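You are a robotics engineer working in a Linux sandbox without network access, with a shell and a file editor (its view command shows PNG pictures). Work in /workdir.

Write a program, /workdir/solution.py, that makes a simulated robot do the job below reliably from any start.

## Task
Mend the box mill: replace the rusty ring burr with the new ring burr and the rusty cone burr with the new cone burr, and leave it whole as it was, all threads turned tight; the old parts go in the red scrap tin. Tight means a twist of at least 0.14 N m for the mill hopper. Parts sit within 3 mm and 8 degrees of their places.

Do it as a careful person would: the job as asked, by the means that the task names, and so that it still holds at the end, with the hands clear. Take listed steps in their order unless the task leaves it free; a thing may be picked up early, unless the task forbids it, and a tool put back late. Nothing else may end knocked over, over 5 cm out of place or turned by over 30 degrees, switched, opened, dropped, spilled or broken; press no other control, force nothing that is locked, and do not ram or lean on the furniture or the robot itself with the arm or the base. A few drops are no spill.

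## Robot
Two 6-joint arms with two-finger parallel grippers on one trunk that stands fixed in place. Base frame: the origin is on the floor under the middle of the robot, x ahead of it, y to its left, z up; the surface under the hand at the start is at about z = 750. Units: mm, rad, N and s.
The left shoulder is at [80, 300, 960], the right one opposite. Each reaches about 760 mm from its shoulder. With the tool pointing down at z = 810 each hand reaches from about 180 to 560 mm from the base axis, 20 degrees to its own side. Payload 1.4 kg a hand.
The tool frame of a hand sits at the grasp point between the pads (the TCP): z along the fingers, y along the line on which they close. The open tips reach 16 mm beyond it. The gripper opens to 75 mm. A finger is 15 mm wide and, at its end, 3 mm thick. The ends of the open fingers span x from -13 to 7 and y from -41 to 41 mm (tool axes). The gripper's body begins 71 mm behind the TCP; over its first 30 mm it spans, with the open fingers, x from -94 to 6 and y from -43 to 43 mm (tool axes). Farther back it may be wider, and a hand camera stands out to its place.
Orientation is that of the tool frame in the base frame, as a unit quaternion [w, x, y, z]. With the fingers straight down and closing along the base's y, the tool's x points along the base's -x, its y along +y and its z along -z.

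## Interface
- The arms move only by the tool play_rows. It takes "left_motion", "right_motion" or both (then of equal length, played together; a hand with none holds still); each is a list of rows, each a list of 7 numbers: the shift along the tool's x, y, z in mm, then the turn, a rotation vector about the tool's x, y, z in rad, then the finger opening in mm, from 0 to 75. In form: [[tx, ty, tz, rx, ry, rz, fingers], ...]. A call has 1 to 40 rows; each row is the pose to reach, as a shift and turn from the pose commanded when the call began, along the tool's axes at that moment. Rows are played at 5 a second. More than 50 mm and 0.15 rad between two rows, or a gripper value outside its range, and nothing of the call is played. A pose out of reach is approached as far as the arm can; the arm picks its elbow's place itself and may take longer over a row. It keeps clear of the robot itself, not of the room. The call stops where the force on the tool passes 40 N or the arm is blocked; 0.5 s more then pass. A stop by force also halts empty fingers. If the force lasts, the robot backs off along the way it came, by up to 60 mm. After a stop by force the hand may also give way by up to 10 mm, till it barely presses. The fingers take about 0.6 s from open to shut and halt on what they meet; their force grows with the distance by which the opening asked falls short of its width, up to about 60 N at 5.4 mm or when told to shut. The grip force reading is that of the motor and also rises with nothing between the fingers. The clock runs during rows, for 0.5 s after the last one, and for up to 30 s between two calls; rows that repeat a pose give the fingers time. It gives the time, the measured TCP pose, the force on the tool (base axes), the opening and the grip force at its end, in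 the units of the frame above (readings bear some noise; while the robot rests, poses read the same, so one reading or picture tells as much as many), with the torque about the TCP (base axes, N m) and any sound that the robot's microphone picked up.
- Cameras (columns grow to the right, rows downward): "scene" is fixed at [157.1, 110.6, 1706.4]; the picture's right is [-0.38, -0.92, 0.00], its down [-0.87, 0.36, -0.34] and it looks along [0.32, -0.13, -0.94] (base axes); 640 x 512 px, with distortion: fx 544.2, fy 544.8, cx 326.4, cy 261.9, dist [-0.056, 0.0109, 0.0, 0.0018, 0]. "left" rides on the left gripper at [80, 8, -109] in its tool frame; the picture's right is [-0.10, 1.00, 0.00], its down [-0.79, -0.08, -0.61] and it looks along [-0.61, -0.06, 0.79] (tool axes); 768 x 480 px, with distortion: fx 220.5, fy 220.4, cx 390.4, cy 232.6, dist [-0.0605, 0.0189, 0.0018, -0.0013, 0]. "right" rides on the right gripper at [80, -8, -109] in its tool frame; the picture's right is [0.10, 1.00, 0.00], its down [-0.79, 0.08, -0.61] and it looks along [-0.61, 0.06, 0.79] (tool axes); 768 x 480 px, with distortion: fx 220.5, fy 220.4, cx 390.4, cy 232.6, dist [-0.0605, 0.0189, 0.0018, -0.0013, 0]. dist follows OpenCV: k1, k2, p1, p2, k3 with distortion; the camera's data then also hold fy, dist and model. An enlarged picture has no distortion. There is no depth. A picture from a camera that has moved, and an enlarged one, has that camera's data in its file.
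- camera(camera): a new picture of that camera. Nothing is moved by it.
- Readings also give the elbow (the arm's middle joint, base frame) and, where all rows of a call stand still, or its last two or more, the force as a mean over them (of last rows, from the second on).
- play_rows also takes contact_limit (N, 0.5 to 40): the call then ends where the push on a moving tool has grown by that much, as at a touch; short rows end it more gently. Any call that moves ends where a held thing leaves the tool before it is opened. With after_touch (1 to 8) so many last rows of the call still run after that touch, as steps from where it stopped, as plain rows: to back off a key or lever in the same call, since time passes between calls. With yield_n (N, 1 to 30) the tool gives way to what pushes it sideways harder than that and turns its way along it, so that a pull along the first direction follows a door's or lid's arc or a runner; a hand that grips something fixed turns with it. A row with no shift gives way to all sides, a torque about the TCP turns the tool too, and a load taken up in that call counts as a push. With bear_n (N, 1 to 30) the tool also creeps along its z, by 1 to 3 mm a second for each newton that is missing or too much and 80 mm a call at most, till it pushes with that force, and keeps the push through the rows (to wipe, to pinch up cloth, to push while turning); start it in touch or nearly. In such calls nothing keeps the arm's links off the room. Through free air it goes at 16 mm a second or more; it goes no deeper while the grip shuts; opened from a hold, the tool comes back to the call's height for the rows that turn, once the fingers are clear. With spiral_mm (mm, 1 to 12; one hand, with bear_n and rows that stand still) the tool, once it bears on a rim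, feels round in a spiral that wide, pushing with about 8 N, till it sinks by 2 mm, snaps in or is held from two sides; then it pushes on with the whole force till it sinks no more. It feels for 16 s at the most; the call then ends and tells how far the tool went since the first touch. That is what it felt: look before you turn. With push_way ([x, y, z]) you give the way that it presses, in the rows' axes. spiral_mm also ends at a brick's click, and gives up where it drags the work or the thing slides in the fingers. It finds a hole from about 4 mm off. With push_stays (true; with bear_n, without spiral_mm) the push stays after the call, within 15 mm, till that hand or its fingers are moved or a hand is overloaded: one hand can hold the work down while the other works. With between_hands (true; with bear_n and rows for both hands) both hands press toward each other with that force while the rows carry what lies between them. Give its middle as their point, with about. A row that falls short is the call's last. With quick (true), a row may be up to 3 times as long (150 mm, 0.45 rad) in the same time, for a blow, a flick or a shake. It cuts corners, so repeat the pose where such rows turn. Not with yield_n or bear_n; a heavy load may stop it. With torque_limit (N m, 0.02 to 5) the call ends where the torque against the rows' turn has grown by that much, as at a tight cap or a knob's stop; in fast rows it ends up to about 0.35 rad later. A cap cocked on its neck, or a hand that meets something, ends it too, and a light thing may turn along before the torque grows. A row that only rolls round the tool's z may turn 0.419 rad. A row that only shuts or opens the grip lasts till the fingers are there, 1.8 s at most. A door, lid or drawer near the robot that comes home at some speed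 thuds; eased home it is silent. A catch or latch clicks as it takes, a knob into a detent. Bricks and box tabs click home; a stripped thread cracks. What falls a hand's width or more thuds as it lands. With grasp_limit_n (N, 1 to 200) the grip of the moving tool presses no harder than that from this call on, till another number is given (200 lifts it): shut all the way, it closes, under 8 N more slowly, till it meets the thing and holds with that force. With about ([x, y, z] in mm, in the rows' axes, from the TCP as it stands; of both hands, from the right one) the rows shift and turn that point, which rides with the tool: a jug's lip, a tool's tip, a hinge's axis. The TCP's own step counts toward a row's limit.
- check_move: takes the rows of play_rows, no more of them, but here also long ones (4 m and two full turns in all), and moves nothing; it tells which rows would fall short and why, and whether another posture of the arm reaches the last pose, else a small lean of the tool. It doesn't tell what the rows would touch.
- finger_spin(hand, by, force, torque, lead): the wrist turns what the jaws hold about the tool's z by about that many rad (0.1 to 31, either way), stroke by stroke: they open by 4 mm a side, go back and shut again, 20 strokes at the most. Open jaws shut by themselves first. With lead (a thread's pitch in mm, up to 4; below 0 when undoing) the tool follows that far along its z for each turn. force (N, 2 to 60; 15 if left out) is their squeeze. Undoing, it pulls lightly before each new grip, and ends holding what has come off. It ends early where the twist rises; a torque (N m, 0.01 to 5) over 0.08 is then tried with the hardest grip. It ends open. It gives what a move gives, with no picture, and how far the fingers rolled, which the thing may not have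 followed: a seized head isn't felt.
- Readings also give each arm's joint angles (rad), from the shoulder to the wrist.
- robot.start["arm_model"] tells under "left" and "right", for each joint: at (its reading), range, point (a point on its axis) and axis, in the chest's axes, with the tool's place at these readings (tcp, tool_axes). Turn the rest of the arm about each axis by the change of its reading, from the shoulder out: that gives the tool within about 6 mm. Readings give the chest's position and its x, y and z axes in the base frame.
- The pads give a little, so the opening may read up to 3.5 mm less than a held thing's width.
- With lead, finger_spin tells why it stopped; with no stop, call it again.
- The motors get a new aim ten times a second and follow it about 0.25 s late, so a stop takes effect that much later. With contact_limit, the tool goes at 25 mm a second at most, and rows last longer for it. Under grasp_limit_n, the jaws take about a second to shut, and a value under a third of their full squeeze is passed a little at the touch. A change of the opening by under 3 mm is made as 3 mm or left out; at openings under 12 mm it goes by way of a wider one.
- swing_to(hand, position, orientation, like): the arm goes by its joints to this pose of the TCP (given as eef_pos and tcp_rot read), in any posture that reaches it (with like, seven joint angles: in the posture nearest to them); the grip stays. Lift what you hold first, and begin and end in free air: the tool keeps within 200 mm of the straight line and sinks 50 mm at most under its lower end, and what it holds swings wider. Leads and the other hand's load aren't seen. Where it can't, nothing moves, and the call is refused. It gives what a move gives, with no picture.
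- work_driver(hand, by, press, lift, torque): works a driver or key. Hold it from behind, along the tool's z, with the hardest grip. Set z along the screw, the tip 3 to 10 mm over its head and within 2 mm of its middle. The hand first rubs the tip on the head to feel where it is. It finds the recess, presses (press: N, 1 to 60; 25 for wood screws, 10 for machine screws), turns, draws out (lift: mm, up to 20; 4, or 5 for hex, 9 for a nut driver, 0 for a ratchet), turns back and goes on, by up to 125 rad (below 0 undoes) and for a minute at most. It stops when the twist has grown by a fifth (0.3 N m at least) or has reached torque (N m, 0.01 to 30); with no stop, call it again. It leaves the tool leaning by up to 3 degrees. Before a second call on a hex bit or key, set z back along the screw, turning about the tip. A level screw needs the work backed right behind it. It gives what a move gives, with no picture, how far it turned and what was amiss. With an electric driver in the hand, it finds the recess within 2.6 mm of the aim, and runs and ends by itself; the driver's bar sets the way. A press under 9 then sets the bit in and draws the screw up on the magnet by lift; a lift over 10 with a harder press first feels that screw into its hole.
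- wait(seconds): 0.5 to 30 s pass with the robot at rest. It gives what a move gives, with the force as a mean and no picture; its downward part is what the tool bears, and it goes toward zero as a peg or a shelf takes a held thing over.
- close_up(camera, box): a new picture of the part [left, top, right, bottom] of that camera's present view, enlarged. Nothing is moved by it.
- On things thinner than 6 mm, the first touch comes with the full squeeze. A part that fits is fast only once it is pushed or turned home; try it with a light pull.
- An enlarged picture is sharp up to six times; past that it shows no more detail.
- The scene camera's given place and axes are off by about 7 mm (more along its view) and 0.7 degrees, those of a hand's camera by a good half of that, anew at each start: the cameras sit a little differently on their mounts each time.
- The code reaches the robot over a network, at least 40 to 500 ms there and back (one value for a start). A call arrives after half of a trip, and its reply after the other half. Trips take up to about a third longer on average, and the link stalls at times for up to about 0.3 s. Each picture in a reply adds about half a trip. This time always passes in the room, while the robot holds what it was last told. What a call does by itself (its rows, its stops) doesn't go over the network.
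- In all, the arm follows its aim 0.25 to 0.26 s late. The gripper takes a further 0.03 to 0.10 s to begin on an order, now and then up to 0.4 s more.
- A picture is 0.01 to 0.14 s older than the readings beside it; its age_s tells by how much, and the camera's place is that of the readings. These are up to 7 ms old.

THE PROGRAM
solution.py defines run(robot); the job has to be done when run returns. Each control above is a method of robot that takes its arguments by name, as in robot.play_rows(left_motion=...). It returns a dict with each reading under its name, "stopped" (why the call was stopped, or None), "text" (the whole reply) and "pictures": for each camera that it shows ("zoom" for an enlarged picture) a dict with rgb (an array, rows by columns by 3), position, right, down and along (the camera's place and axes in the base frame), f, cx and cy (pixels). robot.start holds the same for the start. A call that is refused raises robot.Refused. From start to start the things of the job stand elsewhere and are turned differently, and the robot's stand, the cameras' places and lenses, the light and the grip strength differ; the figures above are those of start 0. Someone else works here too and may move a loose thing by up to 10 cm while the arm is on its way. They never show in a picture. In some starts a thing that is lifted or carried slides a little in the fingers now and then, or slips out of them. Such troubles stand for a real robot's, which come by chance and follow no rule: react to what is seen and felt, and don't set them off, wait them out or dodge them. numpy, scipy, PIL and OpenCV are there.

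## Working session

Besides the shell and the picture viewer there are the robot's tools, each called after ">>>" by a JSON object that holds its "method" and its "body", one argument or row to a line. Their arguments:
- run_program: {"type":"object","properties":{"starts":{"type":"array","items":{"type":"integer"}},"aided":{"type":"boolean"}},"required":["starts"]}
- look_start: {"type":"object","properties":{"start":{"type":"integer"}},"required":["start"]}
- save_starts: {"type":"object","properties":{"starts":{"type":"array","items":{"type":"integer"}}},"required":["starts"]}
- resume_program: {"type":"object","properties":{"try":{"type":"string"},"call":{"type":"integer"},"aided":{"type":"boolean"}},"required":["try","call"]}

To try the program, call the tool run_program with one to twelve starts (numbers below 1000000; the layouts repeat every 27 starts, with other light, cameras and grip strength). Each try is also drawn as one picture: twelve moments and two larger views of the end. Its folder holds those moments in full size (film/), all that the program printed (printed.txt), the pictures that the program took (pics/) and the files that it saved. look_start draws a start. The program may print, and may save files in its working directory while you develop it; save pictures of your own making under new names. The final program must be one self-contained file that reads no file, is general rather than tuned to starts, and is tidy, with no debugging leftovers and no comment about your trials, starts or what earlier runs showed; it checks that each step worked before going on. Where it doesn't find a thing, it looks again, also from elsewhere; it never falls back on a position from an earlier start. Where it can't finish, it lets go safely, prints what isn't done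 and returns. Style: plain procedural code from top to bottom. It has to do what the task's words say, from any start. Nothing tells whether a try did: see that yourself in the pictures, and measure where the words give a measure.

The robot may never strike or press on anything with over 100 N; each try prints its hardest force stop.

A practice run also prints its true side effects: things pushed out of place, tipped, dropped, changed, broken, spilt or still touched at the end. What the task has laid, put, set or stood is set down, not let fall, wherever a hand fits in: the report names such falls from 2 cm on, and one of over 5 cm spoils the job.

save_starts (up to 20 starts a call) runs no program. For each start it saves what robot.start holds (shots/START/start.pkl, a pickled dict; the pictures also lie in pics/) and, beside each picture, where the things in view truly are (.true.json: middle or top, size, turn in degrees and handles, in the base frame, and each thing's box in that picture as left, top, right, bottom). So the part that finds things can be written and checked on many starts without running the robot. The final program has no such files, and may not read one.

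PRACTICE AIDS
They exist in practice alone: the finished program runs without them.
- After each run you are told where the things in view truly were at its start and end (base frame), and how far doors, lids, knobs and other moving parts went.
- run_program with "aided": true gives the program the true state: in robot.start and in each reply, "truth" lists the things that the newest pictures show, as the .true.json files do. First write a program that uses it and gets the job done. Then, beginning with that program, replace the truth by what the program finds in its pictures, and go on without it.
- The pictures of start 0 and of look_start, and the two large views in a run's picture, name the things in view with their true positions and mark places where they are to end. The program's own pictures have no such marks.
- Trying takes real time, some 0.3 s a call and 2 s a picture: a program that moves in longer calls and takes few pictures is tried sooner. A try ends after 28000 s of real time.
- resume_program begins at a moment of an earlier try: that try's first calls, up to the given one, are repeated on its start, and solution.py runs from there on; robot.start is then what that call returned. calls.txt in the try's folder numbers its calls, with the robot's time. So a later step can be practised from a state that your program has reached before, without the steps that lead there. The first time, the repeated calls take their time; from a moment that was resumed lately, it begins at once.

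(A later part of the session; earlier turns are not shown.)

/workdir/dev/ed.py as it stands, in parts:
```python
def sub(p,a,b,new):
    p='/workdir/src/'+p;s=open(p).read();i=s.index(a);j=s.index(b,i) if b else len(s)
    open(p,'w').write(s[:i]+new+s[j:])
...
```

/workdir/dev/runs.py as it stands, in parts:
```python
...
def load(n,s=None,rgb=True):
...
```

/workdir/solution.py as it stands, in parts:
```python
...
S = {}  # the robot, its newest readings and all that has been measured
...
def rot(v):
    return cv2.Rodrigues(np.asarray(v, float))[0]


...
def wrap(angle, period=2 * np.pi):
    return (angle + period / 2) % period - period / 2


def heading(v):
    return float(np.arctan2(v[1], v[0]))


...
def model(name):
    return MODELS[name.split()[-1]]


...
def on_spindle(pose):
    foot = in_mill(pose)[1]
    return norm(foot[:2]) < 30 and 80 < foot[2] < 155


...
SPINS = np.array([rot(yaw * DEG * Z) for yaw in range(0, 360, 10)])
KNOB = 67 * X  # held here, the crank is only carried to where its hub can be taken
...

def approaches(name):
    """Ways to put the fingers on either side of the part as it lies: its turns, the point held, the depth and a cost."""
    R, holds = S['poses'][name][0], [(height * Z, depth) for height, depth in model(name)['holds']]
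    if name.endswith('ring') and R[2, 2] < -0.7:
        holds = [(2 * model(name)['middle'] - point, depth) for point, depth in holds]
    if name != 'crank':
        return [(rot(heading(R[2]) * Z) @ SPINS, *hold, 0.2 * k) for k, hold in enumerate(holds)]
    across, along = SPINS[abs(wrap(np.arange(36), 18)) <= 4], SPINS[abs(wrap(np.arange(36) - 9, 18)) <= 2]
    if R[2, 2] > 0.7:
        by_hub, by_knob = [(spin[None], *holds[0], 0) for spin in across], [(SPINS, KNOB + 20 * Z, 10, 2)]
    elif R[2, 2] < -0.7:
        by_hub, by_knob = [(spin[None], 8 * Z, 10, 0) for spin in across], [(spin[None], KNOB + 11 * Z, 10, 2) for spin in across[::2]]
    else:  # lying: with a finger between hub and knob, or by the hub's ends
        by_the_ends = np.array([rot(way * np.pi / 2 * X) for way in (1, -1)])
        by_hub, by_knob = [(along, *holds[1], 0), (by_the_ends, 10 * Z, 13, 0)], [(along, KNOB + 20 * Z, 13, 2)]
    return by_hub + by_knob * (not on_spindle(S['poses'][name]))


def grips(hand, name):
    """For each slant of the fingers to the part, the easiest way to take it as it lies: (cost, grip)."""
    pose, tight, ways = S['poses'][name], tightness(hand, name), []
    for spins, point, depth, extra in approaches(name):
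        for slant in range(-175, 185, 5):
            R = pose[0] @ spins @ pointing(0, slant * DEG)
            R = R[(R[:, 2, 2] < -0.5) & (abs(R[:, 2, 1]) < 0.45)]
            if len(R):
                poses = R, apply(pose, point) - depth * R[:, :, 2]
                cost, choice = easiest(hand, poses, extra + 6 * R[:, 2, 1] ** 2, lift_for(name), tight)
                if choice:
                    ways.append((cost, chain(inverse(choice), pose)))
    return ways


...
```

```bash
cd /workdir; cat dev/ed.py; python3 - <<'EOF'
import pickle
f=open('runs/041_start24/log.pkl','rb');n=-1;last=None
while True:
    try: name,k,r=pickle.load(f)
    except EOFError: break
    n+=1
    for t in r.get('truth',[]):
        if t['name']=='mill crank' and n>185:
            c=(t['centre'],t['yaw'])
            if c!=last: print(n,name,c,r.get('time_s'),r.get('left_eef_pos'),r.get('right_eef_pos'));last=c
            lastn=n
            print('    seen at',n) if 190<n<305 and n%4==0 else None
EOF
```

```text
def sub(p,a,b,new):
    p='/workdir/src/'+p;s=open(p).read();i=s.index(a);j=s.index(b,i) if b else len(s)
    open(p,'w').write(s[:i]+new+s[j:])
def rep(p,a,new):
    p='/workdir/src/'+p;s=open(p).read();assert s.count(a)==1,(a,s.count(a));open(p,'w').write(s.replace(a,new))
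A,B,C,D,E_,F,G,H,I,J='a_head.py b_arm.py c_edges.py d_fit.py e_state.py f_room.py g_see.py h_plan.py i_work.py j_run.py'.split()
186 play_rows ([395.0, 193.0, 809.0], 170.0) 403.3 [363.7, 210.8, 825.4] [304.6, -439.0, 1000.0]
188 play_rows ([390.0, 194.0, 775.0], 169.0) 405.8 [358.0, 212.3, 791.0] [304.7, -439.0, 1000.0]
189 play_rows ([391.0, 194.0, 776.0], 169.0) 406.9 [359.7, 213.4, 791.4] [304.7, -439.0, 1000.0]
190 play_rows ([392.0, 194.0, 766.0], 169.0) 408.6 [360.5, 213.2, 781.6] [304.7, -439.0, 1000.0]
191 play_rows ([393.0, 197.0, 765.0], 169.0) 410.0 [361.4, 212.3, 781.5] [304.7, -439.0, 1000.0]
    seen at 192
    seen at 196
    seen at 200
    seen at 204
    seen at 208
    seen at 212
    seen at 216
    seen at 220
    seen at 224
    seen at 228
    seen at 232
    seen at 236
    seen at 252
    seen at 256
    seen at 260
    seen at 264
    seen at 268
    seen at 272
    seen at 276
    seen at 280
    seen at 284
    seen at 288
    seen at 292
    seen at 296
    seen at 300
302 play_rows ([395.0, 238.0, 765.0], 142.0) 603.9 [416.1, 188.9, 817.5] [305.0, -439.7, 1001.8]
303 close_up ([395.0, 246.0, 765.0], 136.0) None None None
    seen at 304
318 play_rows ([396.0, 246.0, 765.0], 136.0) 661.1 [417.4, 219.4, 771.6] [304.4, -439.9, 1001.7]
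319 play_rows ([395.0, 247.0, 801.0], 136.0) 663.0 [416.5, 220.6, 807.6] [304.4, -439.9, 1001.7]
320 play_rows ([395.0, 247.0, 804.0], 137.0) 664.1 [416.6, 219.5, 810.8] [304.4, -439.9, 1001.7]
322 play_rows ([467.0, 195.0, 940.0], -105.0) 670.3 [478.6, 228.3, 947.8] [304.3, -439.9, 1001.7]
323 play_rows ([531.0, 214.0, 933.0], -68.0) 672.3 [522.3, 249.0, 942.4] [304.3, -439.9, 1001.7]
327 play_rows ([532.0, 214.0, 928.0], -68.0) 676.4 [522.7, 247.0, 937.0] [304.3, -439.9, 1001.7]
330 play_rows ([530.0, 214.0, 923.0], -68.0) 679.1 [521.0, 246.7, 932.3] [304.2, -439.9, 1001.6]
331 play_rows ([531.0, 212.0, 924.0], -68.0) 680.2 [522.1, 244.8, 933.8] [304.2, -439.9, 1001.6]
332 play_rows ([531.0, 211.0, 919.0], -68.0) 681.4 [522.1, 244.2, 928.5] [304.3, -439.7, 1001.6]
334 play_rows ([532.0, 211.0, 916.0], -68.0) 684.1 [522.9, 244.8, 925.6] [304.3, -439.7, 1001.6]
335 play_rows ([532.0, 212.0, 912.0], -68.0) 689.2 [522.6, 245.0, 921.0] [304.2, -439.7, 1001.6]
336 play_rows ([531.0, 212.0, 908.0], -68.0) 690.5 [522.3, 244.5, 916.6] [304.2, -439.7, 1001.6]
337 play_rows ([531.0, 212.0, 906.0], -68.0) 693.8 [522.5, 244.5, 910.7] [304.2, -439.7, 1001.6]
```

```bash
cd /workdir; python3 - <<'EOF'
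import sys; sys.path.insert(0,'dev')
from ed import *
new='''def approaches(name):
    """Ways to put the fingers on either side of the part as it lies: (turns, point held, depth, cost)."""
    R, holds = S['poses'][name][0], [(height * Z, depth) for height, depth in model(name)['holds']]
    if name.endswith('ring') and R[2, 2] < -0.7:
        holds = [(2 * model(name)['middle'] - point, depth) for point, depth in holds]
    if name != 'crank':
        return [(rot(heading(R[2]) * Z) @ SPINS, *hold, 0.2 * k) for k, hold in enumerate(holds)]
    across, along = SPINS[abs(wrap(np.arange(36), 18)) <= 4], SPINS[abs(wrap(np.arange(36) - 9, 18)) <= 2]
    if R[2, 2] > 0.7:  # standing
        by_hub = [(spin[None], *holds[0], 0) for spin in across]
        by_knob = [(SPINS, KNOB + 20 * Z, 10, 2)]
    elif R[2, 2] < -0.7:  # upside down
        by_hub = [(spin[None], 8 * Z, 10, 0) for spin in across]
        by_knob = [(spin[None], KNOB + 11 * Z, 10, 2) for spin in across[::2]]
    else:  # lying: with a finger between hub and knob, or by the hub's ends
        by_the_ends = np.array([rot(way * np.pi / 2 * X) for way in (1, -1)])
        by_hub = [(along, *holds[1], 0), (by_the_ends, 10 * Z, 13, 0)]
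        by_knob = [(along, KNOB + 20 * Z, 13, 2)]
    return by_hub if on_spindle(S['poses'][name]) else by_hub + by_knob


'''
sub(H,'def approaches(name):','def grips(hand, name):',new)
EOF
python3 dev/build.py go; awk 'length>120' solution.py; cd dev; timeout 560 python3 fake.py q 0 4 13 | tail; grep -n -E 'dbg|open\(|pickle|truth' ../solution.py; cat ../src/d_fit.py
```

```text
1803 lines; longest 120 ; >130: 0
##### 0 calls 296 pics 94 t 519 cpu 17 {'basket': 127} plans 20
##### 4 calls 286 pics 90 t 507 cpu 16 {'basket': 81} plans 20
##### 13 calls 310 pics 98 t 541 cpu 22 {'basket': 147} plans 22
# ---------------------------------------------------------------- fitting models to pictures

def contrast(rgb):
    """Brightness and warmth, evened out for the light; colour counts most, since glints have none."""
    img = cv2.GaussianBlur(rgb.astype(np.float32), (0, 0), 0.8)
    light = cv2.GaussianBlur(img.mean(2), (0, 0), 6)[..., None]
    return np.dstack([0.6 * img.mean(2), 1.5 * (img[..., 0] - img[..., 2])]) * (110 / (light + 30))


def as_picture(data):
    """A picture with its camera's pose (columns right, down, along) and a copy for finding edges."""
    axes = np.array([data['right'], data['down'], data['along']], float).T
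    pic = {key: data[key] for key in ('rgb', 'f', 'cx', 'cy')}
    pic.update(pose=(Rotation.from_matrix(axes).as_matrix(), np.array(data['position'], float)),
               fy=data.get('fy', data['f']), dist=data.get('dist'), img=contrast(data['rgb']))
    return pic


def project(pic, points):
    c = apply(inverse(pic['pose']), np.atleast_2d(points))
    x, y = (c[:, :2] / c[:, 2:].clip(min=1)).T
    if pic['dist'] is not None:
        k1, k2, p1, p2, k3 = pic['dist']
        r2 = (x * x + y * y).clip(max=6)
        g = 1 + k1 * r2 + k2 * r2 ** 2 + k3 * r2 ** 3
        x, y = x * g + 2 * p1 * x * y + p2 * (r2 + 2 * x * x), y * g + p1 * (r2 + 2 * y * y) + 2 * p2 * x * y
    return np.c_[pic['cx'] + pic['f'] * x, pic['cy'] + pic['fy'] * y]


def px_per_mm(pic, point):
    return pic['f'] / max(30.0, (point - pic['pose'][1]) @ pic['pose'][0][:, 2])


def seen(pic, points):
    """Which points lie within the picture and aren't hidden."""
    uv = project(pic, points)
    ok = ((uv > 4) & (uv < np.array(pic['rgb'].shape[1::-1]) - 5)).all(1)
    return ok & ~hidden(points, pic['pose'][1], pic['blockers'])


def outline(pic, shape, pose):
    """The model's visible edge points, their pixels and the normals there."""
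    edges = shape(apply(inverse(pose), pic['pose'][1]))
    edges = edges[seen(pic, apply(pose, edges[:, :3]))]
    points = apply(pose, edges[:, :3])
    uv = project(pic, points)
    along = unit(project(pic, points + 0.1 * edges[:, 3:] @ pose[0].T) - uv)
    return points, uv, np.c_[-along[:, 1], along[:, 0]]


def in_view(pic, shape, pose):
    """The share of a model's edges that this picture is able to show."""
    return seen(pic, apply(pose, shape(apply(inverse(pose), pic['pose'][1]))[:, :3])).mean()


def sample(img, uv):
    uv = uv.astype(np.float32)
    return cv2.remap(img, uv[..., 0], uv[..., 1], cv2.INTER_LINEAR, borderMode=cv2.BORDER_REPLICATE)


def nearest_edges(pic, uv, normals, width, window):
    """For each point, the way along its normal to the likeliest edge, and how clear that edge is."""
    reach = int(max(2.5 * width, window)) + 3
    steps = np.arange(-reach, reach + 1.0)
    rays = uv[:, None] + normals[:, None] * steps[:, None]
    along = np.c_[-normals[:, 1], normals[:, 0]][:, None]
    profile = sum(sample(pic['img'], rays + k * along) for k in (-4, -2, 0, 2, 4)) / 5
    slope = np.linalg.norm(profile[:, 2:] - profile[:, :-2], axis=2) / 2
    left, mid, right = slope[:, :-2], slope[:, 1:-1], slope[:, 2:]
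    peaks = ((mid > left) & (mid >= right)) * mid
    k = (peaks * np.exp(-0.5 * (steps[2:-2] / width) ** 2)).argmax(1)
    i = np.arange(len(k))
    a, b, c = left[i, k], mid[i, k], right[i, k]
    way = steps[2:-2][k] + (0.5 * (a - c) / np.minimum(a - 2 * b + c, -1e-6)).clip(-0.5, 0.5)
    return way, np.sqrt(peaks[i, k] / (mid.max(1) + 1e-3)) * b ** 2 / (b ** 2 + 9)


def stiffness(shift, turn, axes=np.eye(3)):
    """Inverse covariance of a pose with these spreads: mm along the base's axes, degrees about the given ones."""
    out = np.zeros((6, 6))
    out[:3, :3] = np.eye(3) / np.square(shift)
    out[3:, 3:] = axes / np.square(np.array(turn) * DEG) @ axes.T
    return out


def fit(pics, shape, guess, spreads, widths):
    """Draw the model onto the pictures' edges, looking ever less widely for them.
    Gives the share of the model's visible edges that the pictures bear out, and the pose."""
    pose, prior = guess, stiffness(*spreads, guess[0])
    for width in widths:
        found = []
        for pic in pics:
            points, uv, normals = outline(pic, shape, pose)
            if len(points) < 5:
                continue
            scale = px_per_mm(pic, points.mean(0))
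            spread = max(1.3, width * scale)
            push = np.array([((project(pic, points + 0.01 * e) - uv) * normals).sum(1) for e in (X, Y, Z)]).T * 100
            way, weight = nearest_edges(pic, uv, normals, spread, 2.5 * scale)
            found.append((np.c_[push, np.cross(points - pose[1], push)] / spread, way / spread, weight))
        if not found:
            return 0.0, guess
        rows, ways, weights = map(np.concatenate, zip(*found))
        step, pull = np.zeros(6), prior @ gap(pose, guess)
        for _ in range(5):
            miss = 2.5 * (ways - rows @ step)
            trusted = rows.T * weights / (1 + miss ** 2)
            step = np.linalg.solve(trusted @ rows + prior, trusted @ ways + pull)
        pose = nudged(pose, step)
    return float((weights / (1 + (miss / 2) ** 4)).sum() / max(len(miss), 30)), pose


def all_round(pic, shape, pose):
    """The share of the model's edges that the picture bears out, among those of the direction where it is least."""
    points, uv, normals = outline(pic, shape, pose)
    if len(points) < 10:
        return 0.0
    scale = px_per_mm(pic, pose[1])
    spread = max(1.3, 0.2 * scale)
    way, weight = nearest_edges(pic, uv, normals, spread, 2.5 * scale)
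    crowd = np.exp(-((uv[:, None] - uv) ** 2).sum(2) / (2 * scale) ** 2).sum(1)
    lengths = np.array([normals @ level(k * np.pi / 8)[:2] for k in range(8)]) ** 8 / crowd
    return float((lengths @ (weight / (1 + (1.25 * way / spread) ** 4)) / (lengths.sum(1) + 1e-6)).min())


def slopes(img, scale):
    small = cv2.resize(img, None, fx=scale, fy=scale, interpolation=cv2.INTER_AREA)
    return cv2.Sobel(small, -1, 1, 0) / 8, cv2.Sobel(small, -1, 0, 1) / 8


def speckle(pic, points, grain, blur):
    """How much the picture's edges run in all directions about these points, seen in pixels of so many mm."""
    scale = min(1.0, 1 / (grain * px_per_mm(pic, points.mean(0))))
    gx, gy = slopes(pic['img'], scale)
    weight = 1 / (np.sqrt((gx ** 2 + gy ** 2).sum(2)) + 8) ** 2
    a, b, c = (cv2.GaussianBlur((u * v).sum(2) * weight, (0, 0), blur) for u, v in ((gx, gx), (gx, gy), (gy, gy)))
    least = ((a + c) / 2 - np.hypot((a - c) / 2, b)).clip(min=0)
    return sample(np.sqrt(least), project(pic, points)[None] * scale)[0]


def edge_maps(img, scale, border):
    """For twelve directions, how much each pixel of the shrunken picture looks like such an edge."""
    gx, gy = slopes(img, scale)
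    full = np.sqrt((gx ** 2 + gy ** 2).sum(2))
    maps = []
    for k in range(12):
        part = np.linalg.norm(gx * np.cos(k * 15 * DEG) + gy * np.sin(k * 15 * DEG), axis=2)
        score = (part / (full + 1e-3)) ** 6 * full / (full + 6)
        maps.append(np.pad(cv2.GaussianBlur(score.astype(np.float32), (0, 0), 0.7), border))
    return maps


def seek(pics, shape, poses, reach, grain, plane=np.eye(3)):
    """Slide each pose by up to reach along the plane's first two axes; gives (score, pose), the best first."""
    middle = np.mean([pose[1] for pose in poses], axis=0)
    steps = np.linspace(-reach, reach, 2 * int(reach / grain) + 3)
    shifts = np.dstack(np.meshgrid(steps, steps)).reshape(-1, 2) @ plane[:, :2].T
    votes, counts = np.zeros((len(poses), len(shifts))), np.zeros(len(poses))
    for pic in pics:
        scale = min(1.0, 1 / (grain * px_per_mm(pic, middle)))
        r = int(1.5 * reach * px_per_mm(pic, middle) * scale) + 2
        maps = edge_maps(pic['img'], scale, r + 1)
        for i, pose in enumerate(poses):
            points, uv, normals = outline(pic, shape, pose)
            if len(points) < 5:
                continue
            total = np.zeros((2 * r + 1, 2 * r + 1), np.float32)
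            kinds = np.rint(np.arctan2(normals[:, 1], normals[:, 0]) / (15 * DEG)).astype(int) % 12
            for (u, v), k in zip(np.rint((uv + 0.5) * scale + 0.5).astype(int), kinds):
                total += maps[k][v:v + 2 * r + 1, u:u + 2 * r + 1]
            moved = (project(pic, points.mean(0) + shifts) - project(pic, points.mean(0))) * scale
            votes[i] += sample(total, moved[None] + r)[0] * (abs(moved).max(1) <= r)
            counts[i] += len(points)
    scores = votes.max(1) / counts.clip(min=max(30, 0.5 * counts.max()))
    return [(scores[i], shifted(poses[i], shifts[votes[i].argmax()])) for i in np.argsort(-scores)]


def best(results):
    return max(results, key=lambda result: result[0])


def preferring(results):
    """The first of these (score, pose), unless another is clearly better."""
    return best(results) if best(results)[0] > results[0][0] + 0.05 else results[0]


def match(pic, shape, guesses, reach, grain, spreads, plane=np.eye(3)):
    """The best fit among the guesses, each slid by up to reach: score and pose."""
    widths = grain * np.array([2, 2, 1.4, 1, 0.7, 0.4, 0.3, 0.3])
    likeliest = seek([pic], shape, guesses, reach, grain, plane)[:5]
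    return best(fit([pic], shape, pose, spreads, widths) for _, pose in likeliest)
```

```bash
cd /workdir; cp solution.py dev/solution_042.py; rm -rf src_042; cp -r src src_042; md5sum solution.py
```

```text
c1185509fd038a24b7453a41ddb9542e  solution.py
```

>>> {"method": "run_program", "body": {
  "starts": [171,172,173,174,175,176,177,178,179,180,181,182]
}}

```text
start 171: the program ran to its end; ended at 606 s after 399 calls; force stops 0; side effects: none; picture: runs/042_start171/film.png
truly, at the start (base frame, mm): box mill middle [431.0, 229.0, 826.0], turned -53.0 degrees; new ring burr middle [480.0, -145.0, 776.0], turned 44.0 degrees; new cone burr middle [452.0, -226.0, 783.0], turned -103.0 degrees; mill hopper middle [431.0, 229.0, 860.0], turned -53.0 degrees; mill crank middle [451.0, 201.0, 906.0], turned -53.0 degrees; rusty ring burr middle [431.0, 229.0, 845.0], turned -53.0 degrees; rusty cone burr middle [431.0, 229.0, 852.0], turned -53.0 degrees; red scrap tin top [468.0, 2.0, 754.0], turned 37.0 degrees; spares board middle [438.0, -200.0, 758.0], turned -90.0 degrees; red scrap tin middle [468.0, 2.0, 764.0], turned 37.0 degrees; shallow washing basket middle [360.0, 690.0, 772.0], turned 0.0 degrees; blue gym shorts middle [370.0, 698.0, 785.0], its own corners (two of the hem, then the upper outer ends) [[401.0, 741.0, 755.0], [303.0, 721.0, 755.0], [304.0, 759.0, 774.0], [380.0, 808.0, 756.0]], the middle of its top edge [284.0, 696.0, 807.0], 21% lying open
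truly, at the end (base frame, mm): box mill middle [431.0, 229.0, 826.0], turned -54.0 degrees; new ring burr middle [430.0, 228.0, 845.0], turned -172.0 degrees; new cone burr middle [431.0, 229.0, 852.0], turned 32.0 degrees; mill hopper middle [431.0, 229.0, 860.0], turned -13.0 degrees; mill crank middle [451.0, 201.0, 906.0], turned -54.0 degrees; rusty ring burr middle [492.0, -7.0, 764.0], turned -90.0 degrees; rusty cone burr middle [452.0, 8.0, 771.0], turned -90.0 degrees; red scrap tin top [468.0, 2.0, 754.0], turned 37.0 degrees; blue gym shorts middle [370.0, 698.0, 785.0], its own corners (two of the hem, then the upper outer ends) [[401.0, 741.0, 755.0], [303.0, 721.0, 755.0], [304.0, 759.0, 774.0], [380.0, 808.0, 756.0]], the middle of its top edge [284.0, 696.0, 807.0], 21% lying open; shallow washing basket middle [360.0, 690.0, 772.0], turned 0.0 degrees; spares board middle [438.0, -200.0, 758.0], turned -90.0 degrees
The mill is mended and the old burrs are in the tin.

start 172: the program ran to its end; ended at 723 s after 400 calls; force stops 0; side effects: none; picture: runs/042_start172/film.png
truly, at the start (base frame, mm): box mill middle [487.0, 251.0, 826.0], turned -78.0 degrees; new ring burr middle [484.0, -140.0, 770.0], turned -171.0 degrees; new cone burr middle [505.0, -267.0, 783.0], turned 96.0 degrees; mill hopper middle [487.0, 251.0, 860.0], turned -78.0 degrees; mill crank middle [494.0, 217.0, 906.0], turned -78.0 degrees; rusty ring burr middle [487.0, 251.0, 845.0], turned -78.0 degrees; rusty cone burr middle [487.0, 251.0, 852.0], turned -78.0 degrees; red scrap tin top [621.0, -3.0, 754.0], turned -97.0 degrees; spares board middle [538.0, -200.0, 758.0], turned -90.0 degrees; red scrap tin middle [621.0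, -3.0, 764.0], turned -97.0 degrees; shallow washing basket middle [460.0, 690.0, 772.0], turned 0.0 degrees; blue gym shorts middle [470.0, 698.0, 785.0], its own corners (two of the hem, then the upper outer ends) [[501.0, 741.0, 755.0], [403.0, 721.0, 755.0], [404.0, 759.0, 774.0], [480.0, 808.0, 756.0]], the middle of its top edge [384.0, 696.0, 807.0], 21% lying open
truly, at the end (base frame, mm): box mill middle [487.0, 251.0, 826.0], turned -78.0 degrees; new ring burr middle [486.0, 251.0, 845.0], turned -60.0 degrees; new cone burr middle [488.0, 251.0, 852.0], turned 121.0 degrees; mill hopper middle [487.0, 251.0, 860.0], turned -50.0 degrees; mill crank middle [494.0, 217.0, 906.0], turned -79.0 degrees; rusty ring burr middle [638.0, -21.0, 764.0], turned -110.0 degrees; rusty cone burr middle [604.0, 17.0, 771.0], turned -80.0 degrees; red scrap tin top [621.0, -3.0, 754.0], turned -97.0 degrees; blue gym shorts middle [470.0, 698.0, 785.0], its own corners (two of the hem, then the upper outer ends) [[501.0, 741.0, 755.0], [403.0, 721.0, 755.0], [404.0, 759.0, 774.0], [480.0, 808.0, 756.0]], the middle of its top edge [384.0, 696.0, 807.0], 21% lying open; shallow washing basket middle [460.0, 690.0, 772.0], turned 0.0 degrees; spares board middle [538.0, -200.0, 758.0], turned -90.0 degrees
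Trouble: the new cone slipped from the fingers
The mill is mended and the old burrs are in the tin.

start 173: the program ran to its end; ended at 789 s after 456 calls; force stops 0; side effects: none; picture: runs/042_start173/film.png
truly, at the start (base frame, mm): box mill middle [453.0, 400.0, 826.0], turned -135.0 degrees; new ring burr middle [475.0, -180.0, 771.0], turned -71.0 degrees; new cone burr middle [567.0, -42.0, 759.0], turned 76.0 degrees; mill hopper middle [453.0, 400.0, 860.0], turned -135.0 degrees; mill crank middle [428.0, 375.0, 906.0], turned -135.0 degrees; rusty ring burr middle [453.0, 400.0, 845.0], turned -135.0 degrees; rusty cone burr middle [453.0, 400.0, 852.0], turned -135.0 degrees; red scrap tin top [499.0, 91.0, 754.0], turned 172.0 degrees; spares board middle [488.0, -100.0, 758.0], turned -90.0 degrees; shallow washing basket middle [410.0, 790.0, 772.0], turned 0.0 degrees; blue gym shorts middle [420.0, 798.0, 785.0], its own corners (two of the hem, then the upper outer ends) [[451.0, 841.0, 755.0], [353.0, 821.0, 755.0], [354.0, 859.0, 774.0], [430.0, 908.0, 756.0]], the middle of its top edge [334.0, 796.0, 807.0], 21% lying open; red scrap tin middle [499.0, 91.0, 764.0], turned 172.0 degrees
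truly, at the end (base frame, mm): box mill middle [452.0, 400.0, 826.0], turned -135.0 degrees; new ring burr middle [453.0, 400.0, 845.0], turned 52.0 degrees; new cone burr middle [452.0, 400.0, 852.0], turned -111.0 degrees; mill hopper middle [452.0, 400.0, 860.0], turned -111.0 degrees; mill crank middle [428.0, 376.0, 906.0], turned -135.0 degrees; rusty ring burr middle [532.0, 88.0, 764.0], turned -150.0 degrees; rusty cone burr middle [489.0, 93.0, 771.0], turned -169.0 degrees; red scrap tin top [499.0, 91.0, 754.0], turned 172.0 degrees; blue gym shorts middle [420.0, 798.0, 785.0], its own corners (two of the hem, then the upper outer ends) [[451.0, 841.0, 755.0], [353.0, 821.0, 755.0], [354.0, 859.0, 774.0], [430.0, 908.0, 756.0]], the middle of its top edge [334.0, 796.0, 807.0], 21% lying open; shallow washing basket middle [410.0, 790.0, 772.0], turned 0.0 degrees
Trouble: the new ring is not where it was
The mill is mended and the old burrs are in the tin.

start 174: the program ran to its end; ended at 656 s after 427 calls; force stops 0; side effects: none; picture: runs/042_start174/film.png
truly, at the start (base frame, mm): box mill middle [485.0, 191.0, 826.0], turned -68.0 degrees; new ring burr middle [457.0, -222.0, 776.0], turned -42.0 degrees; new cone burr middle [488.0, -285.0, 783.0], turned 0.0 degrees; mill hopper middle [485.0, 191.0, 860.0], turned -68.0 degrees; mill crank middle [498.0, 159.0, 906.0], turned -68.0 degrees; rusty ring burr middle [485.0, 191.0, 845.0], turned -68.0 degrees; rusty cone burr middle [485.0, 191.0, 852.0], turned -68.0 degrees; red scrap tin top [484.0, -16.0, 754.0], turned 36.0 degrees; spares board middle [488.0, -250.0, 758.0], turned -90.0 degrees; red scrap tin middle [484.0, -16.0, 764.0], turned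 36.0 degrees; shallow washing basket middle [410.0, 640.0, 772.0], turned 0.0 degrees; blue gym shorts middle [420.0, 648.0, 785.0], its own corners (two of the hem, then the upper outer ends) [[451.0, 691.0, 755.0], [353.0, 671.0, 755.0], [354.0, 709.0, 774.0], [430.0, 758.0, 756.0]], the middle of its top edge [334.0, 646.0, 807.0], 21% lying open
truly, at the end (base frame, mm): box mill middle [484.0, 190.0, 826.0], turned -67.0 degrees; new ring burr middle [484.0, 190.0, 845.0], turned 54.0 degrees; new cone burr middle [484.0, 190.0, 852.0], turned 74.0 degrees; mill hopper middle [484.0, 190.0, 860.0], turned -115.0 degrees; mill crank middle [497.0, 158.0, 906.0], turned -68.0 degrees; rusty ring burr middle [508.0, -27.0, 764.0], turned -97.0 degrees; rusty cone burr middle [471.0, -10.0, 771.0], turned -99.0 degrees; red scrap tin top [484.0, -16.0, 754.0], turned 36.0 degrees; blue gym shorts middle [420.0, 648.0, 785.0], its own corners (two of the hem, then the upper outer ends) [[451.0, 691.0, 755.0], [353.0, 671.0, 755.0], [354.0, 709.0, 774.0], [430.0, 758.0, 756.0]], the middle of its top edge [334.0, 646.0, 807.0], 21% lying open; shallow washing basket middle [410.0, 640.0, 772.0], turned 0.0 degrees; spares board middle [488.0, -250.0, 758.0], turned -90.0 degrees
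Trouble: the new ring is not where it was
Trouble: the new cone is not where it was
The mill is mended and the old burrs are in the tin.

start 175: the program ran to its end; ended at 819 s after 477 calls; force stops 0; side effects: none; picture: runs/042_start175/film.png
truly, at the start (base frame, mm): box mill middle [384.0, 156.0, 826.0], turned -42.0 degrees; new ring burr middle [528.0, -192.0, 776.0], turned 10.0 degrees; new cone burr middle [475.0, -300.0, 759.0], turned 157.0 degrees; mill hopper middle [384.0, 156.0, 860.0], turned -42.0 degrees; mill crank middle [410.0, 133.0, 906.0], turned -42.0 degrees; rusty ring burr middle [384.0, 156.0, 845.0], turned -42.0 degrees; rusty cone burr middle [384.0, 156.0, 852.0], turned -42.0 degrees; red scrap tin top [477.0, -25.0, 754.0], turned -5.0 degrees; spares board middle [488.0, -200.0, 758.0], turned -90.0 degrees; red scrap tin middle [477.0, -25.0, 764.0], turned -5.0 degrees; shallow washing basket middle [410.0, 690.0, 772.0], turned 0.0 degrees; blue gym shorts middle [420.0, 698.0, 785.0], its own corners (two of the hem, then the upper outer ends) [[451.0, 741.0, 755.0], [353.0, 721.0, 755.0], [354.0, 759.0, 774.0], [430.0, 808.0, 756.0]], the middle of its top edge [334.0, 696.0, 807.0], 21% lying open
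truly, at the end (base frame, mm): box mill middle [384.0, 156.0, 826.0], turned -42.0 degrees; new ring burr middle [384.0, 156.0, 845.0], turned 117.0 degrees; new cone burr middle [384.0, 156.0, 852.0], turned 129.0 degrees; mill hopper middle [384.0, 156.0, 860.0], turned -9.0 degrees; mill crank middle [409.0, 133.0, 906.0], turned -42.0 degrees; rusty ring burr middle [499.0, -30.0, 764.0], turned -21.0 degrees; rusty cone burr middle [448.0, -14.0, 771.0], turned -38.0 degrees; red scrap tin top [477.0, -25.0, 754.0], turned -5.0 degrees; blue gym shorts middle [420.0, 698.0, 785.0], its own corners (two of the hem, then the upper outer ends) [[451.0, 741.0, 755.0], [353.0, 721.0, 755.0], [354.0, 759.0, 774.0], [430.0, 808.0, 756.0]], the middle of its top edge [334.0, 696.0, 807.0], 21% lying open; shallow washing basket middle [410.0, 690.0, 772.0], turned 0.0 degrees; spares board middle [488.0, -200.0, 758.0], turned -90.0 degrees
Trouble: the new cone has shifted in the fingers
The mill is mended and the old burrs are in the tin.

start 176: the program ran to its end; ended at 677 s after 437 calls; force stops 0; side effects: none; picture: runs/042_start176/film.png
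truly, at the start (base frame, mm): box mill middle [512.0, 204.0, 826.0], turned -64.0 degrees; new ring burr middle [529.0, -302.0, 776.0], turned -19.0 degrees; new cone burr middle [407.0, -188.0, 759.0], turned -76.0 degrees; mill hopper middle [512.0, 204.0, 860.0], turned -64.0 degrees; mill crank middle [528.0, 173.0, 906.0], turned -64.0 degrees; rusty ring burr middle [512.0, 204.0, 845.0], turned -64.0 degrees; rusty cone burr middle [512.0, 204.0, 852.0], turned -64.0 degrees; red scrap tin top [561.0, -1.0, 754.0], turned -39.0 degrees; spares board middle [488.0, -250.0, 758.0], turned -90.0 degrees; shallow washing basket middle [410.0, 640.0, 772.0], turned 0.0 degrees; blue gym shorts middle [420.0, 648.0, 785.0], its own corners (two of the hem, then the upper outer ends) [[451.0, 691.0, 755.0], [353.0, 671.0, 755.0], [354.0, 709.0, 774.0], [430.0, 758.0, 756.0]], the middle of its top edge [334.0, 646.0, 807.0], 21% lying open; red scrap tin middle [561.0, -1.0, 764.0], turned -39.0 degrees
truly, at the end (base frame, mm): box mill middle [510.0, 200.0, 826.0], turned -67.0 degrees; new ring burr middle [510.0, 200.0, 845.0], turned 73.0 degrees; new cone burr middle [511.0, 201.0, 852.0], turned 34.0 degrees; mill hopper middle [510.0, 200.0, 860.0], turned -21.0 degrees; mill crank middle [524.0, 169.0, 906.0], turned -66.0 degrees; rusty ring burr middle [580.0, 0.0, 764.0], turned -49.0 degrees; rusty cone burr middle [541.0, 5.0, 771.0], turned -70.0 degrees; red scrap tin top [561.0, -1.0, 754.0], turned -39.0 degrees; blue gym shorts middle [420.0, 648.0, 785.0], its own corners (two of the hem, then the upper outer ends) [[451.0, 691.0, 755.0], [353.0, 671.0, 755.0], [354.0, 709.0, 774.0], [430.0, 758.0, 756.0]], the middle of its top edge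 [334.0, 646.0, 807.0], 21% lying open; shallow washing basket middle [410.0, 640.0, 772.0], turned 0.0 degrees; spares board middle [488.0, -250.0, 758.0], turned -90.0 degrees
Trouble: the right arm finds no clear way
Trouble: the hopper is not where it was
The mill is mended and the old burrs are in the tin.

start 177: the program ran to its end; ended at 733 s after 482 calls; force stops 0; side effects: none; picture: runs/042_start177/film.png
truly, at the start (base frame, mm): box mill middle [444.0, 193.0, 826.0], turned -92.0 degrees; new ring burr middle [497.0, -218.0, 771.0], turned -112.0 degrees; new cone burr middle [502.0, -45.0, 759.0], turned 19.0 degrees; mill hopper middle [444.0, 193.0, 860.0], turned -92.0 degrees; mill crank middle [442.0, 159.0, 906.0], turned -92.0 degrees; rusty ring burr middle [444.0, 193.0, 845.0], turned -92.0 degrees; rusty cone burr middle [444.0, 193.0, 852.0], turned -92.0 degrees; red scrap tin top [613.0, 92.0, 754.0], turned 50.0 degrees; spares board middle [538.0, -150.0, 758.0], turned -90.0 degrees; red scrap tin middle [613.0, 92.0, 764.0], turned 50.0 degrees
truly, at the end (base frame, mm): box mill middle [443.0, 193.0, 826.0], turned -93.0 degrees; new ring burr middle [443.0, 194.0, 845.0], turned -17.0 degrees; new cone burr middle [443.0, 194.0, 852.0], turned 102.0 degrees; mill hopper middle [443.0, 193.0, 860.0], turned -49.0 degrees; mill crank middle [441.0, 159.0, 906.0], turned -94.0 degrees; rusty ring burr middle [631.0, 95.0, 764.0], turned -70.0 degrees; rusty cone burr middle [588.0, 86.0, 771.0], turned -79.0 degrees; red scrap tin top [613.0, 92.0, 754.0], turned 50.0 degrees; blue gym shorts middle [470.0, 748.0, 785.0], its own corners (two of the hem, then the upper outer ends) [[501.0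, 791.0, 755.0], [403.0, 771.0, 755.0], [404.0, 809.0, 774.0], [480.0, 858.0, 756.0]], the middle of its top edge [384.0, 746.0, 807.0], 21% lying open; shallow washing basket middle [460.0, 740.0, 772.0], turned 0.0 degrees; spares board middle [538.0, -150.0, 758.0], turned -90.0 degrees
Trouble: the new cone lies otherwise than it seemed
Trouble: the tin is not where it was
Trouble: the new cone is not where it was
The mill is mended and the old burrs are in the tin.

start 178: the program ran to its end; ended at 607 s after 376 calls; force stops 0; side effects: none; picture: runs/042_start178/film.png
truly, at the start (base frame, mm): box mill middle [454.0, 183.0, 826.0], turned -97.0 degrees; new ring burr middle [445.0, -215.0, 776.0], turned -165.0 degrees; new cone burr middle [411.0, -276.0, 759.0], turned -107.0 degrees; mill hopper middle [454.0, 183.0, 860.0], turned -97.0 degrees; mill crank middle [449.0, 149.0, 906.0], turned -97.0 degrees; rusty ring burr middle [454.0, 183.0, 845.0], turned -97.0 degrees; rusty cone burr middle [454.0, 183.0, 852.0], turned -97.0 degrees; red scrap tin top [550.0, -51.0, 754.0], turned -48.0 degrees; spares board middle [488.0, -250.0, 758.0], turned -90.0 degrees; red scrap tin middle [550.0, -51.0, 764.0], turned -48.0 degrees; shallow washing basket middle [410.0, 640.0, 772.0], turned 0.0 degrees; blue gym shorts middle [420.0, 648.0, 785.0], its own corners (two of the hem, then the upper outer ends) [[451.0, 691.0, 755.0], [353.0, 671.0, 755.0], [354.0, 709.0, 774.0], [430.0, 758.0, 756.0]], the middle of its top edge [334.0, 646.0, 807.0], 21% lying open
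truly, at the end (base frame, mm): box mill middle [454.0, 183.0, 826.0], turned -98.0 degrees; new ring burr middle [453.0, 183.0, 845.0], turned -65.0 degrees; new cone burr middle [454.0, 183.0, 852.0], turned 146.0 degrees; mill hopper middle [454.0, 183.0, 860.0], turned -78.0 degrees; mill crank middle [449.0, 149.0, 906.0], turned -98.0 degrees; rusty ring burr middle [571.0, -70.0, 764.0], turned -100.0 degrees; rusty cone burr middle [527.0, -38.0, 771.0], turned -114.0 degrees; red scrap tin top [550.0, -51.0, 754.0], turned -48.0 degrees; blue gym shorts middle [420.0, 648.0, 785.0], its own corners (two of the hem, then the upper outer ends) [[451.0, 691.0, 755.0], [353.0, 671.0, 755.0], [354.0, 709.0, 774.0], [430.0, 758.0, 756.0]], the middle of its top edge [334.0, 646.0, 807.0], 21% lying open; shallow washing basket middle [410.0, 640.0, 772.0], turned 0.0 degrees; spares board middle [488.0, -250.0, 758.0], turned -90.0 degrees
The mill is mended and the old burrs are in the tin.

start 179: the program ran to its end; ended at 792 s after 432 calls; force stops 0; side effects: none; picture: runs/042_start179/film.png
truly, at the start (base frame, mm): box mill middle [496.0, 222.0, 826.0], turned -135.0 degrees; new ring burr middle [516.0, -121.0, 771.0], turned -39.0 degrees; new cone burr middle [507.0, -269.0, 783.0], turned 71.0 degrees; mill hopper middle [496.0, 222.0, 860.0], turned -135.0 degrees; mill crank middle [472.0, 197.0, 906.0], turned -135.0 degrees; rusty ring burr middle [496.0, 222.0, 845.0], turned -135.0 degrees; rusty cone burr middle [496.0, 222.0, 852.0], turned -135.0 degrees; red scrap tin top [499.0, 17.0, 754.0], turned 19.0 degrees; spares board middle [538.0, -200.0, 758.0], turned -90.0 degrees; red scrap tin middle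 [499.0, 17.0, 764.0], turned 19.0 degrees; shallow washing basket middle [460.0, 690.0, 772.0], turned 0.0 degrees; blue gym shorts middle [470.0, 698.0, 785.0], its own corners (two of the hem, then the upper outer ends) [[501.0, 741.0, 755.0], [403.0, 721.0, 755.0], [404.0, 759.0, 774.0], [480.0, 808.0, 756.0]], the middle of its top edge [384.0, 696.0, 807.0], 21% lying open
truly, at the end (base frame, mm): box mill middle [496.0, 222.0, 826.0], turned -136.0 degrees; new ring burr middle [496.0, 223.0, 845.0], turned 7.0 degrees; new cone burr middle [496.0, 223.0, 852.0], turned 142.0 degrees; mill hopper middle [496.0, 222.0, 860.0], turned -110.0 degrees; mill crank middle [471.0, 199.0, 906.0], turned -136.0 degrees; rusty ring burr middle [527.0, 37.0, 764.0], turned -130.0 degrees; rusty cone burr middle [488.0, 22.0, 771.0], turned -172.0 degrees; red scrap tin top [499.0, 17.0, 754.0], turned 19.0 degrees; blue gym shorts middle [470.0, 698.0, 785.0], its own corners (two of the hem, then the upper outer ends) [[501.0, 741.0, 755.0], [403.0, 721.0, 755.0], [404.0, 759.0, 774.0], [480.0, 808.0, 756.0]], the middle of its top edge [384.0, 696.0, 807.0], 21% lying open; shallow washing basket middle [460.0, 690.0, 772.0], turned 0.0 degrees; spares board middle [538.0, -200.0, 758.0], turned -90.0 degrees
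Trouble: the hopper slipped from the fingers
The mill is mended and the old burrs are in the tin.

start 180: the program ran to its end; ended at 674 s after 413 calls; force stops 0; side effects: none; picture: runs/042_start180/film.png
truly, at the start (base frame, mm): box mill middle [403.0, 236.0, 826.0], turned -117.0 degrees; new ring burr middle [508.0, -148.0, 776.0], turned 130.0 degrees; new cone burr middle [417.0, -107.0, 759.0], turned -112.0 degrees; mill hopper middle [403.0, 236.0, 860.0], turned -117.0 degrees; mill crank middle [388.0, 205.0, 906.0], turned -117.0 degrees; rusty ring burr middle [403.0, 236.0, 845.0], turned -117.0 degrees; rusty cone burr middle [403.0, 236.0, 852.0], turned -117.0 degrees; red scrap tin top [468.0, 44.0, 754.0], turned -180.0 degrees; spares board middle [488.0, -150.0, 758.0], turned -90.0 degrees; red scrap tin middle [468.0, 44.0, 764.0], turned -180.0 degrees
truly, at the end (base frame, mm): box mill middle [404.0, 236.0, 826.0], turned -118.0 degrees; new ring burr middle [404.0, 237.0, 845.0], turned -87.0 degrees; new cone burr middle [403.0, 236.0, 852.0], turned -8.0 degrees; mill hopper middle [404.0, 236.0, 860.0], turned -76.0 degrees; mill crank middle [388.0, 205.0, 906.0], turned -117.0 degrees; rusty ring burr middle [505.0, 43.0, 764.0], turned -121.0 degrees; rusty cone burr middle [461.0, 41.0, 771.0], turned -145.0 degrees; red scrap tin top [468.0, 44.0, 754.0], turned -180.0 degrees; blue gym shorts middle [420.0, 748.0, 785.0], its own corners (two of the hem, then the upper outer ends) [[451.0, 791.0, 755.0], [353.0, 771.0, 755.0], [354.0, 809.0, 774.0], [430.0, 858.0, 756.0]], the middle of its top edge [334.0, 746.0, 807.0], 21% lying open; shallow washing basket middle [410.0, 740.0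, 772.0], turned 0.0 degrees; spares board middle [488.0, -150.0, 758.0], turned -90.0 degrees
Trouble: the crank slipped from the fingers
The mill is mended and the old burrs are in the tin.

start 181: the program ran to its end; ended at 698 s after 464 calls; force stops 0; side effects: none; picture: runs/042_start181/film.png
truly, at the start (base frame, mm): box mill middle [478.0, 259.0, 826.0], turned -127.0 degrees; new ring burr middle [539.0, -190.0, 770.0], turned 174.0 degrees; new cone burr middle [453.0, -290.0, 783.0], turned -51.0 degrees; mill hopper middle [478.0, 259.0, 860.0], turned -127.0 degrees; mill crank middle [457.0, 231.0, 906.0], turned -127.0 degrees; rusty ring burr middle [478.0, 259.0, 845.0], turned -127.0 degrees; rusty cone burr middle [478.0, 259.0, 852.0], turned -127.0 degrees; red scrap tin top [467.0, -70.0, 754.0], turned 81.0 degrees; spares board middle [488.0, -250.0, 758.0], turned -90.0 degrees; blue gym shorts middle [420.0, 648.0, 785.0], its own corners (two of the hem, then the upper outer ends) [[451.0, 691.0, 755.0], [353.0, 671.0, 755.0], [354.0, 709.0, 774.0], [430.0, 758.0, 756.0]], the middle of its top edge [334.0, 646.0, 807.0], 21% lying open; shallow washing basket middle [410.0, 640.0, 772.0], turned 0.0 degrees; red scrap tin middle [467.0, -70.0, 764.0], turned 81.0 degrees
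truly, at the end (base frame, mm): box mill middle [477.0, 259.0, 826.0], turned -128.0 degrees; new ring burr middle [477.0, 259.0, 845.0], turned -104.0 degrees; new cone burr middle [477.0, 258.0, 852.0], turned 64.0 degrees; mill hopper middle [477.0, 259.0, 860.0], turned -96.0 degrees; mill crank middle [456.0, 232.0, 906.0], turned -129.0 degrees; rusty ring burr middle [465.0, -102.0, 764.0], turned -179.0 degrees; rusty cone burr middle [463.0, -60.0, 771.0], turned -151.0 degrees; red scrap tin top [467.0, -70.0, 754.0], turned 81.0 degrees; blue gym shorts middle [420.0, 648.0, 785.0], its own corners (two of the hem, then the upper outer ends) [[451.0, 691.0, 755.0], [353.0, 671.0, 755.0], [354.0, 709.0, 774.0], [430.0, 758.0, 756.0]], the middle of its top edge [334.0, 646.0, 807.0], 21% lying open; shallow washing basket middle [410.0, 640.0, 772.0], turned 0.0 degrees; spares board middle [488.0, -250.0, 758.0], turned -90.0 degrees
The mill is mended and the old burrs are in the tin.

start 182: the program ran to its end; ended at 749 s after 433 calls; force stops 0; side effects: none; picture: runs/042_start182/film.png
truly, at the start (base frame, mm): box mill middle [491.0, 297.0, 826.0], turned -81.0 degrees; new ring burr middle [461.0, -110.0, 776.0], turned -15.0 degrees; new cone burr middle [565.0, -94.0, 759.0], turned -70.0 degrees; mill hopper middle [491.0, 297.0, 860.0], turned -81.0 degrees; mill crank middle [496.0, 263.0, 906.0], turned -81.0 degrees; rusty ring burr middle [491.0, 297.0, 845.0], turned -81.0 degrees; rusty cone burr middle [491.0, 297.0, 852.0], turned -81.0 degrees; red scrap tin top [475.0, 41.0, 754.0], turned -131.0 degrees; spares board middle [488.0, -150.0, 758.0], turned -90.0 degrees; shallow washing basket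 middle [410.0, 740.0, 772.0], turned 0.0 degrees; blue gym shorts middle [420.0, 748.0, 785.0], its own corners (two of the hem, then the upper outer ends) [[451.0, 791.0, 755.0], [353.0, 771.0, 755.0], [354.0, 809.0, 774.0], [430.0, 858.0, 756.0]], the middle of its top edge [334.0, 746.0, 807.0], 21% lying open; red scrap tin middle [475.0, 41.0, 764.0], turned -131.0 degrees
truly, at the end (base frame, mm): box mill middle [491.0, 297.0, 826.0], turned -82.0 degrees; new ring burr middle [491.0, 297.0, 845.0], turned 53.0 degrees; new cone burr middle [491.0, 297.0, 852.0], turned 106.0 degrees; mill hopper middle [491.0, 297.0, 860.0], turned -47.0 degrees; mill crank middle [495.0, 263.0, 906.0], turned -82.0 degrees; rusty ring burr middle [486.0, 4.0, 764.0], turned -80.0 degrees; rusty cone burr middle [476.0, 40.0, 771.0], turned -109.0 degrees; red scrap tin top [475.0, 41.0, 754.0], turned -131.0 degrees; blue gym shorts middle [420.0, 748.0, 785.0], its own corners (two of the hem, then the upper outer ends) [[451.0, 791.0, 755.0], [353.0, 771.0, 755.0], [354.0, 809.0, 774.0], [430.0, 858.0, 756.0]], the middle of its top edge [334.0, 746.0, 807.0], 21% lying open; shallow washing basket middle [410.0, 740.0, 772.0], turned 0.0 degrees; spares board middle [488.0, -150.0, 758.0], turned -90.0 degrees
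Trouble: the rusty ring slipped from the fingers
The mill is mended and the old burrs are in the tin.
```

View /workdir/runs/042_start176/film.png

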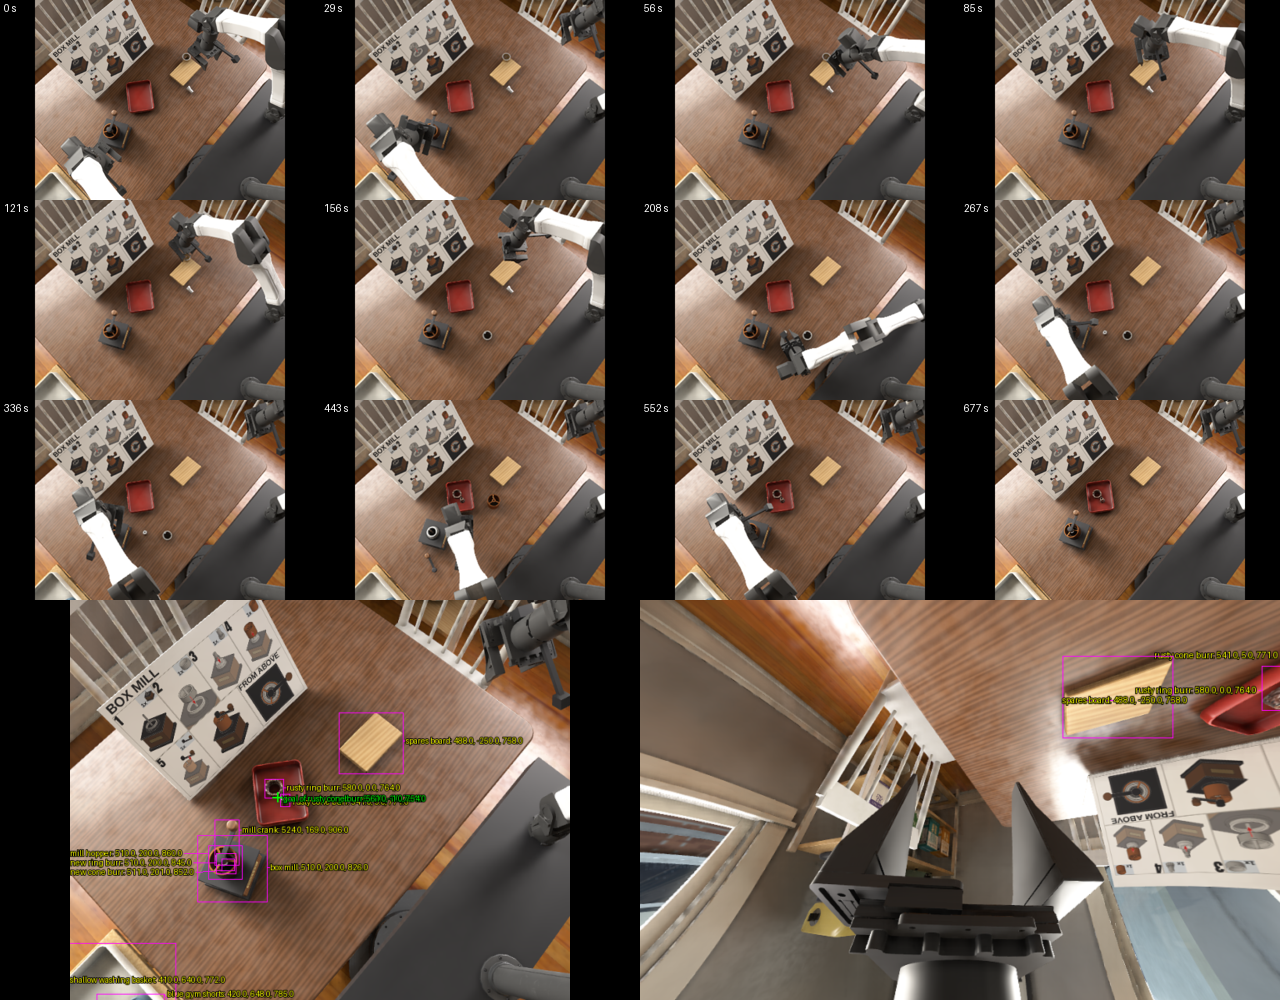

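```bash
cd /workdir; ls runs/042_start176; cat runs/042_start176/printed.txt; sed -n '1,12p' runs/042_start176/calls.txt | cut -c1-200; ls runs/042_start176/pics | wc -l
```

```text
calls.txt
film
film.png
pics
printed.txt
solution.py
Trouble: the right arm finds no clear way
Trouble: the hopper is not where it was
The mill is mended and the old burrs are in the tin.
1 2.5 s play_rows
2 2.5 s camera
3 5.6 s close_up
4 8.6 s close_up
5 10.6 s close_up
6 13.6 s play_rows
7 16.0 s play_rows
8 16.1 s camera
9 18.1 s close_up
10 20.6 s play_rows
11 23.9 s play_rows
12 24.0 s close_up
276
```

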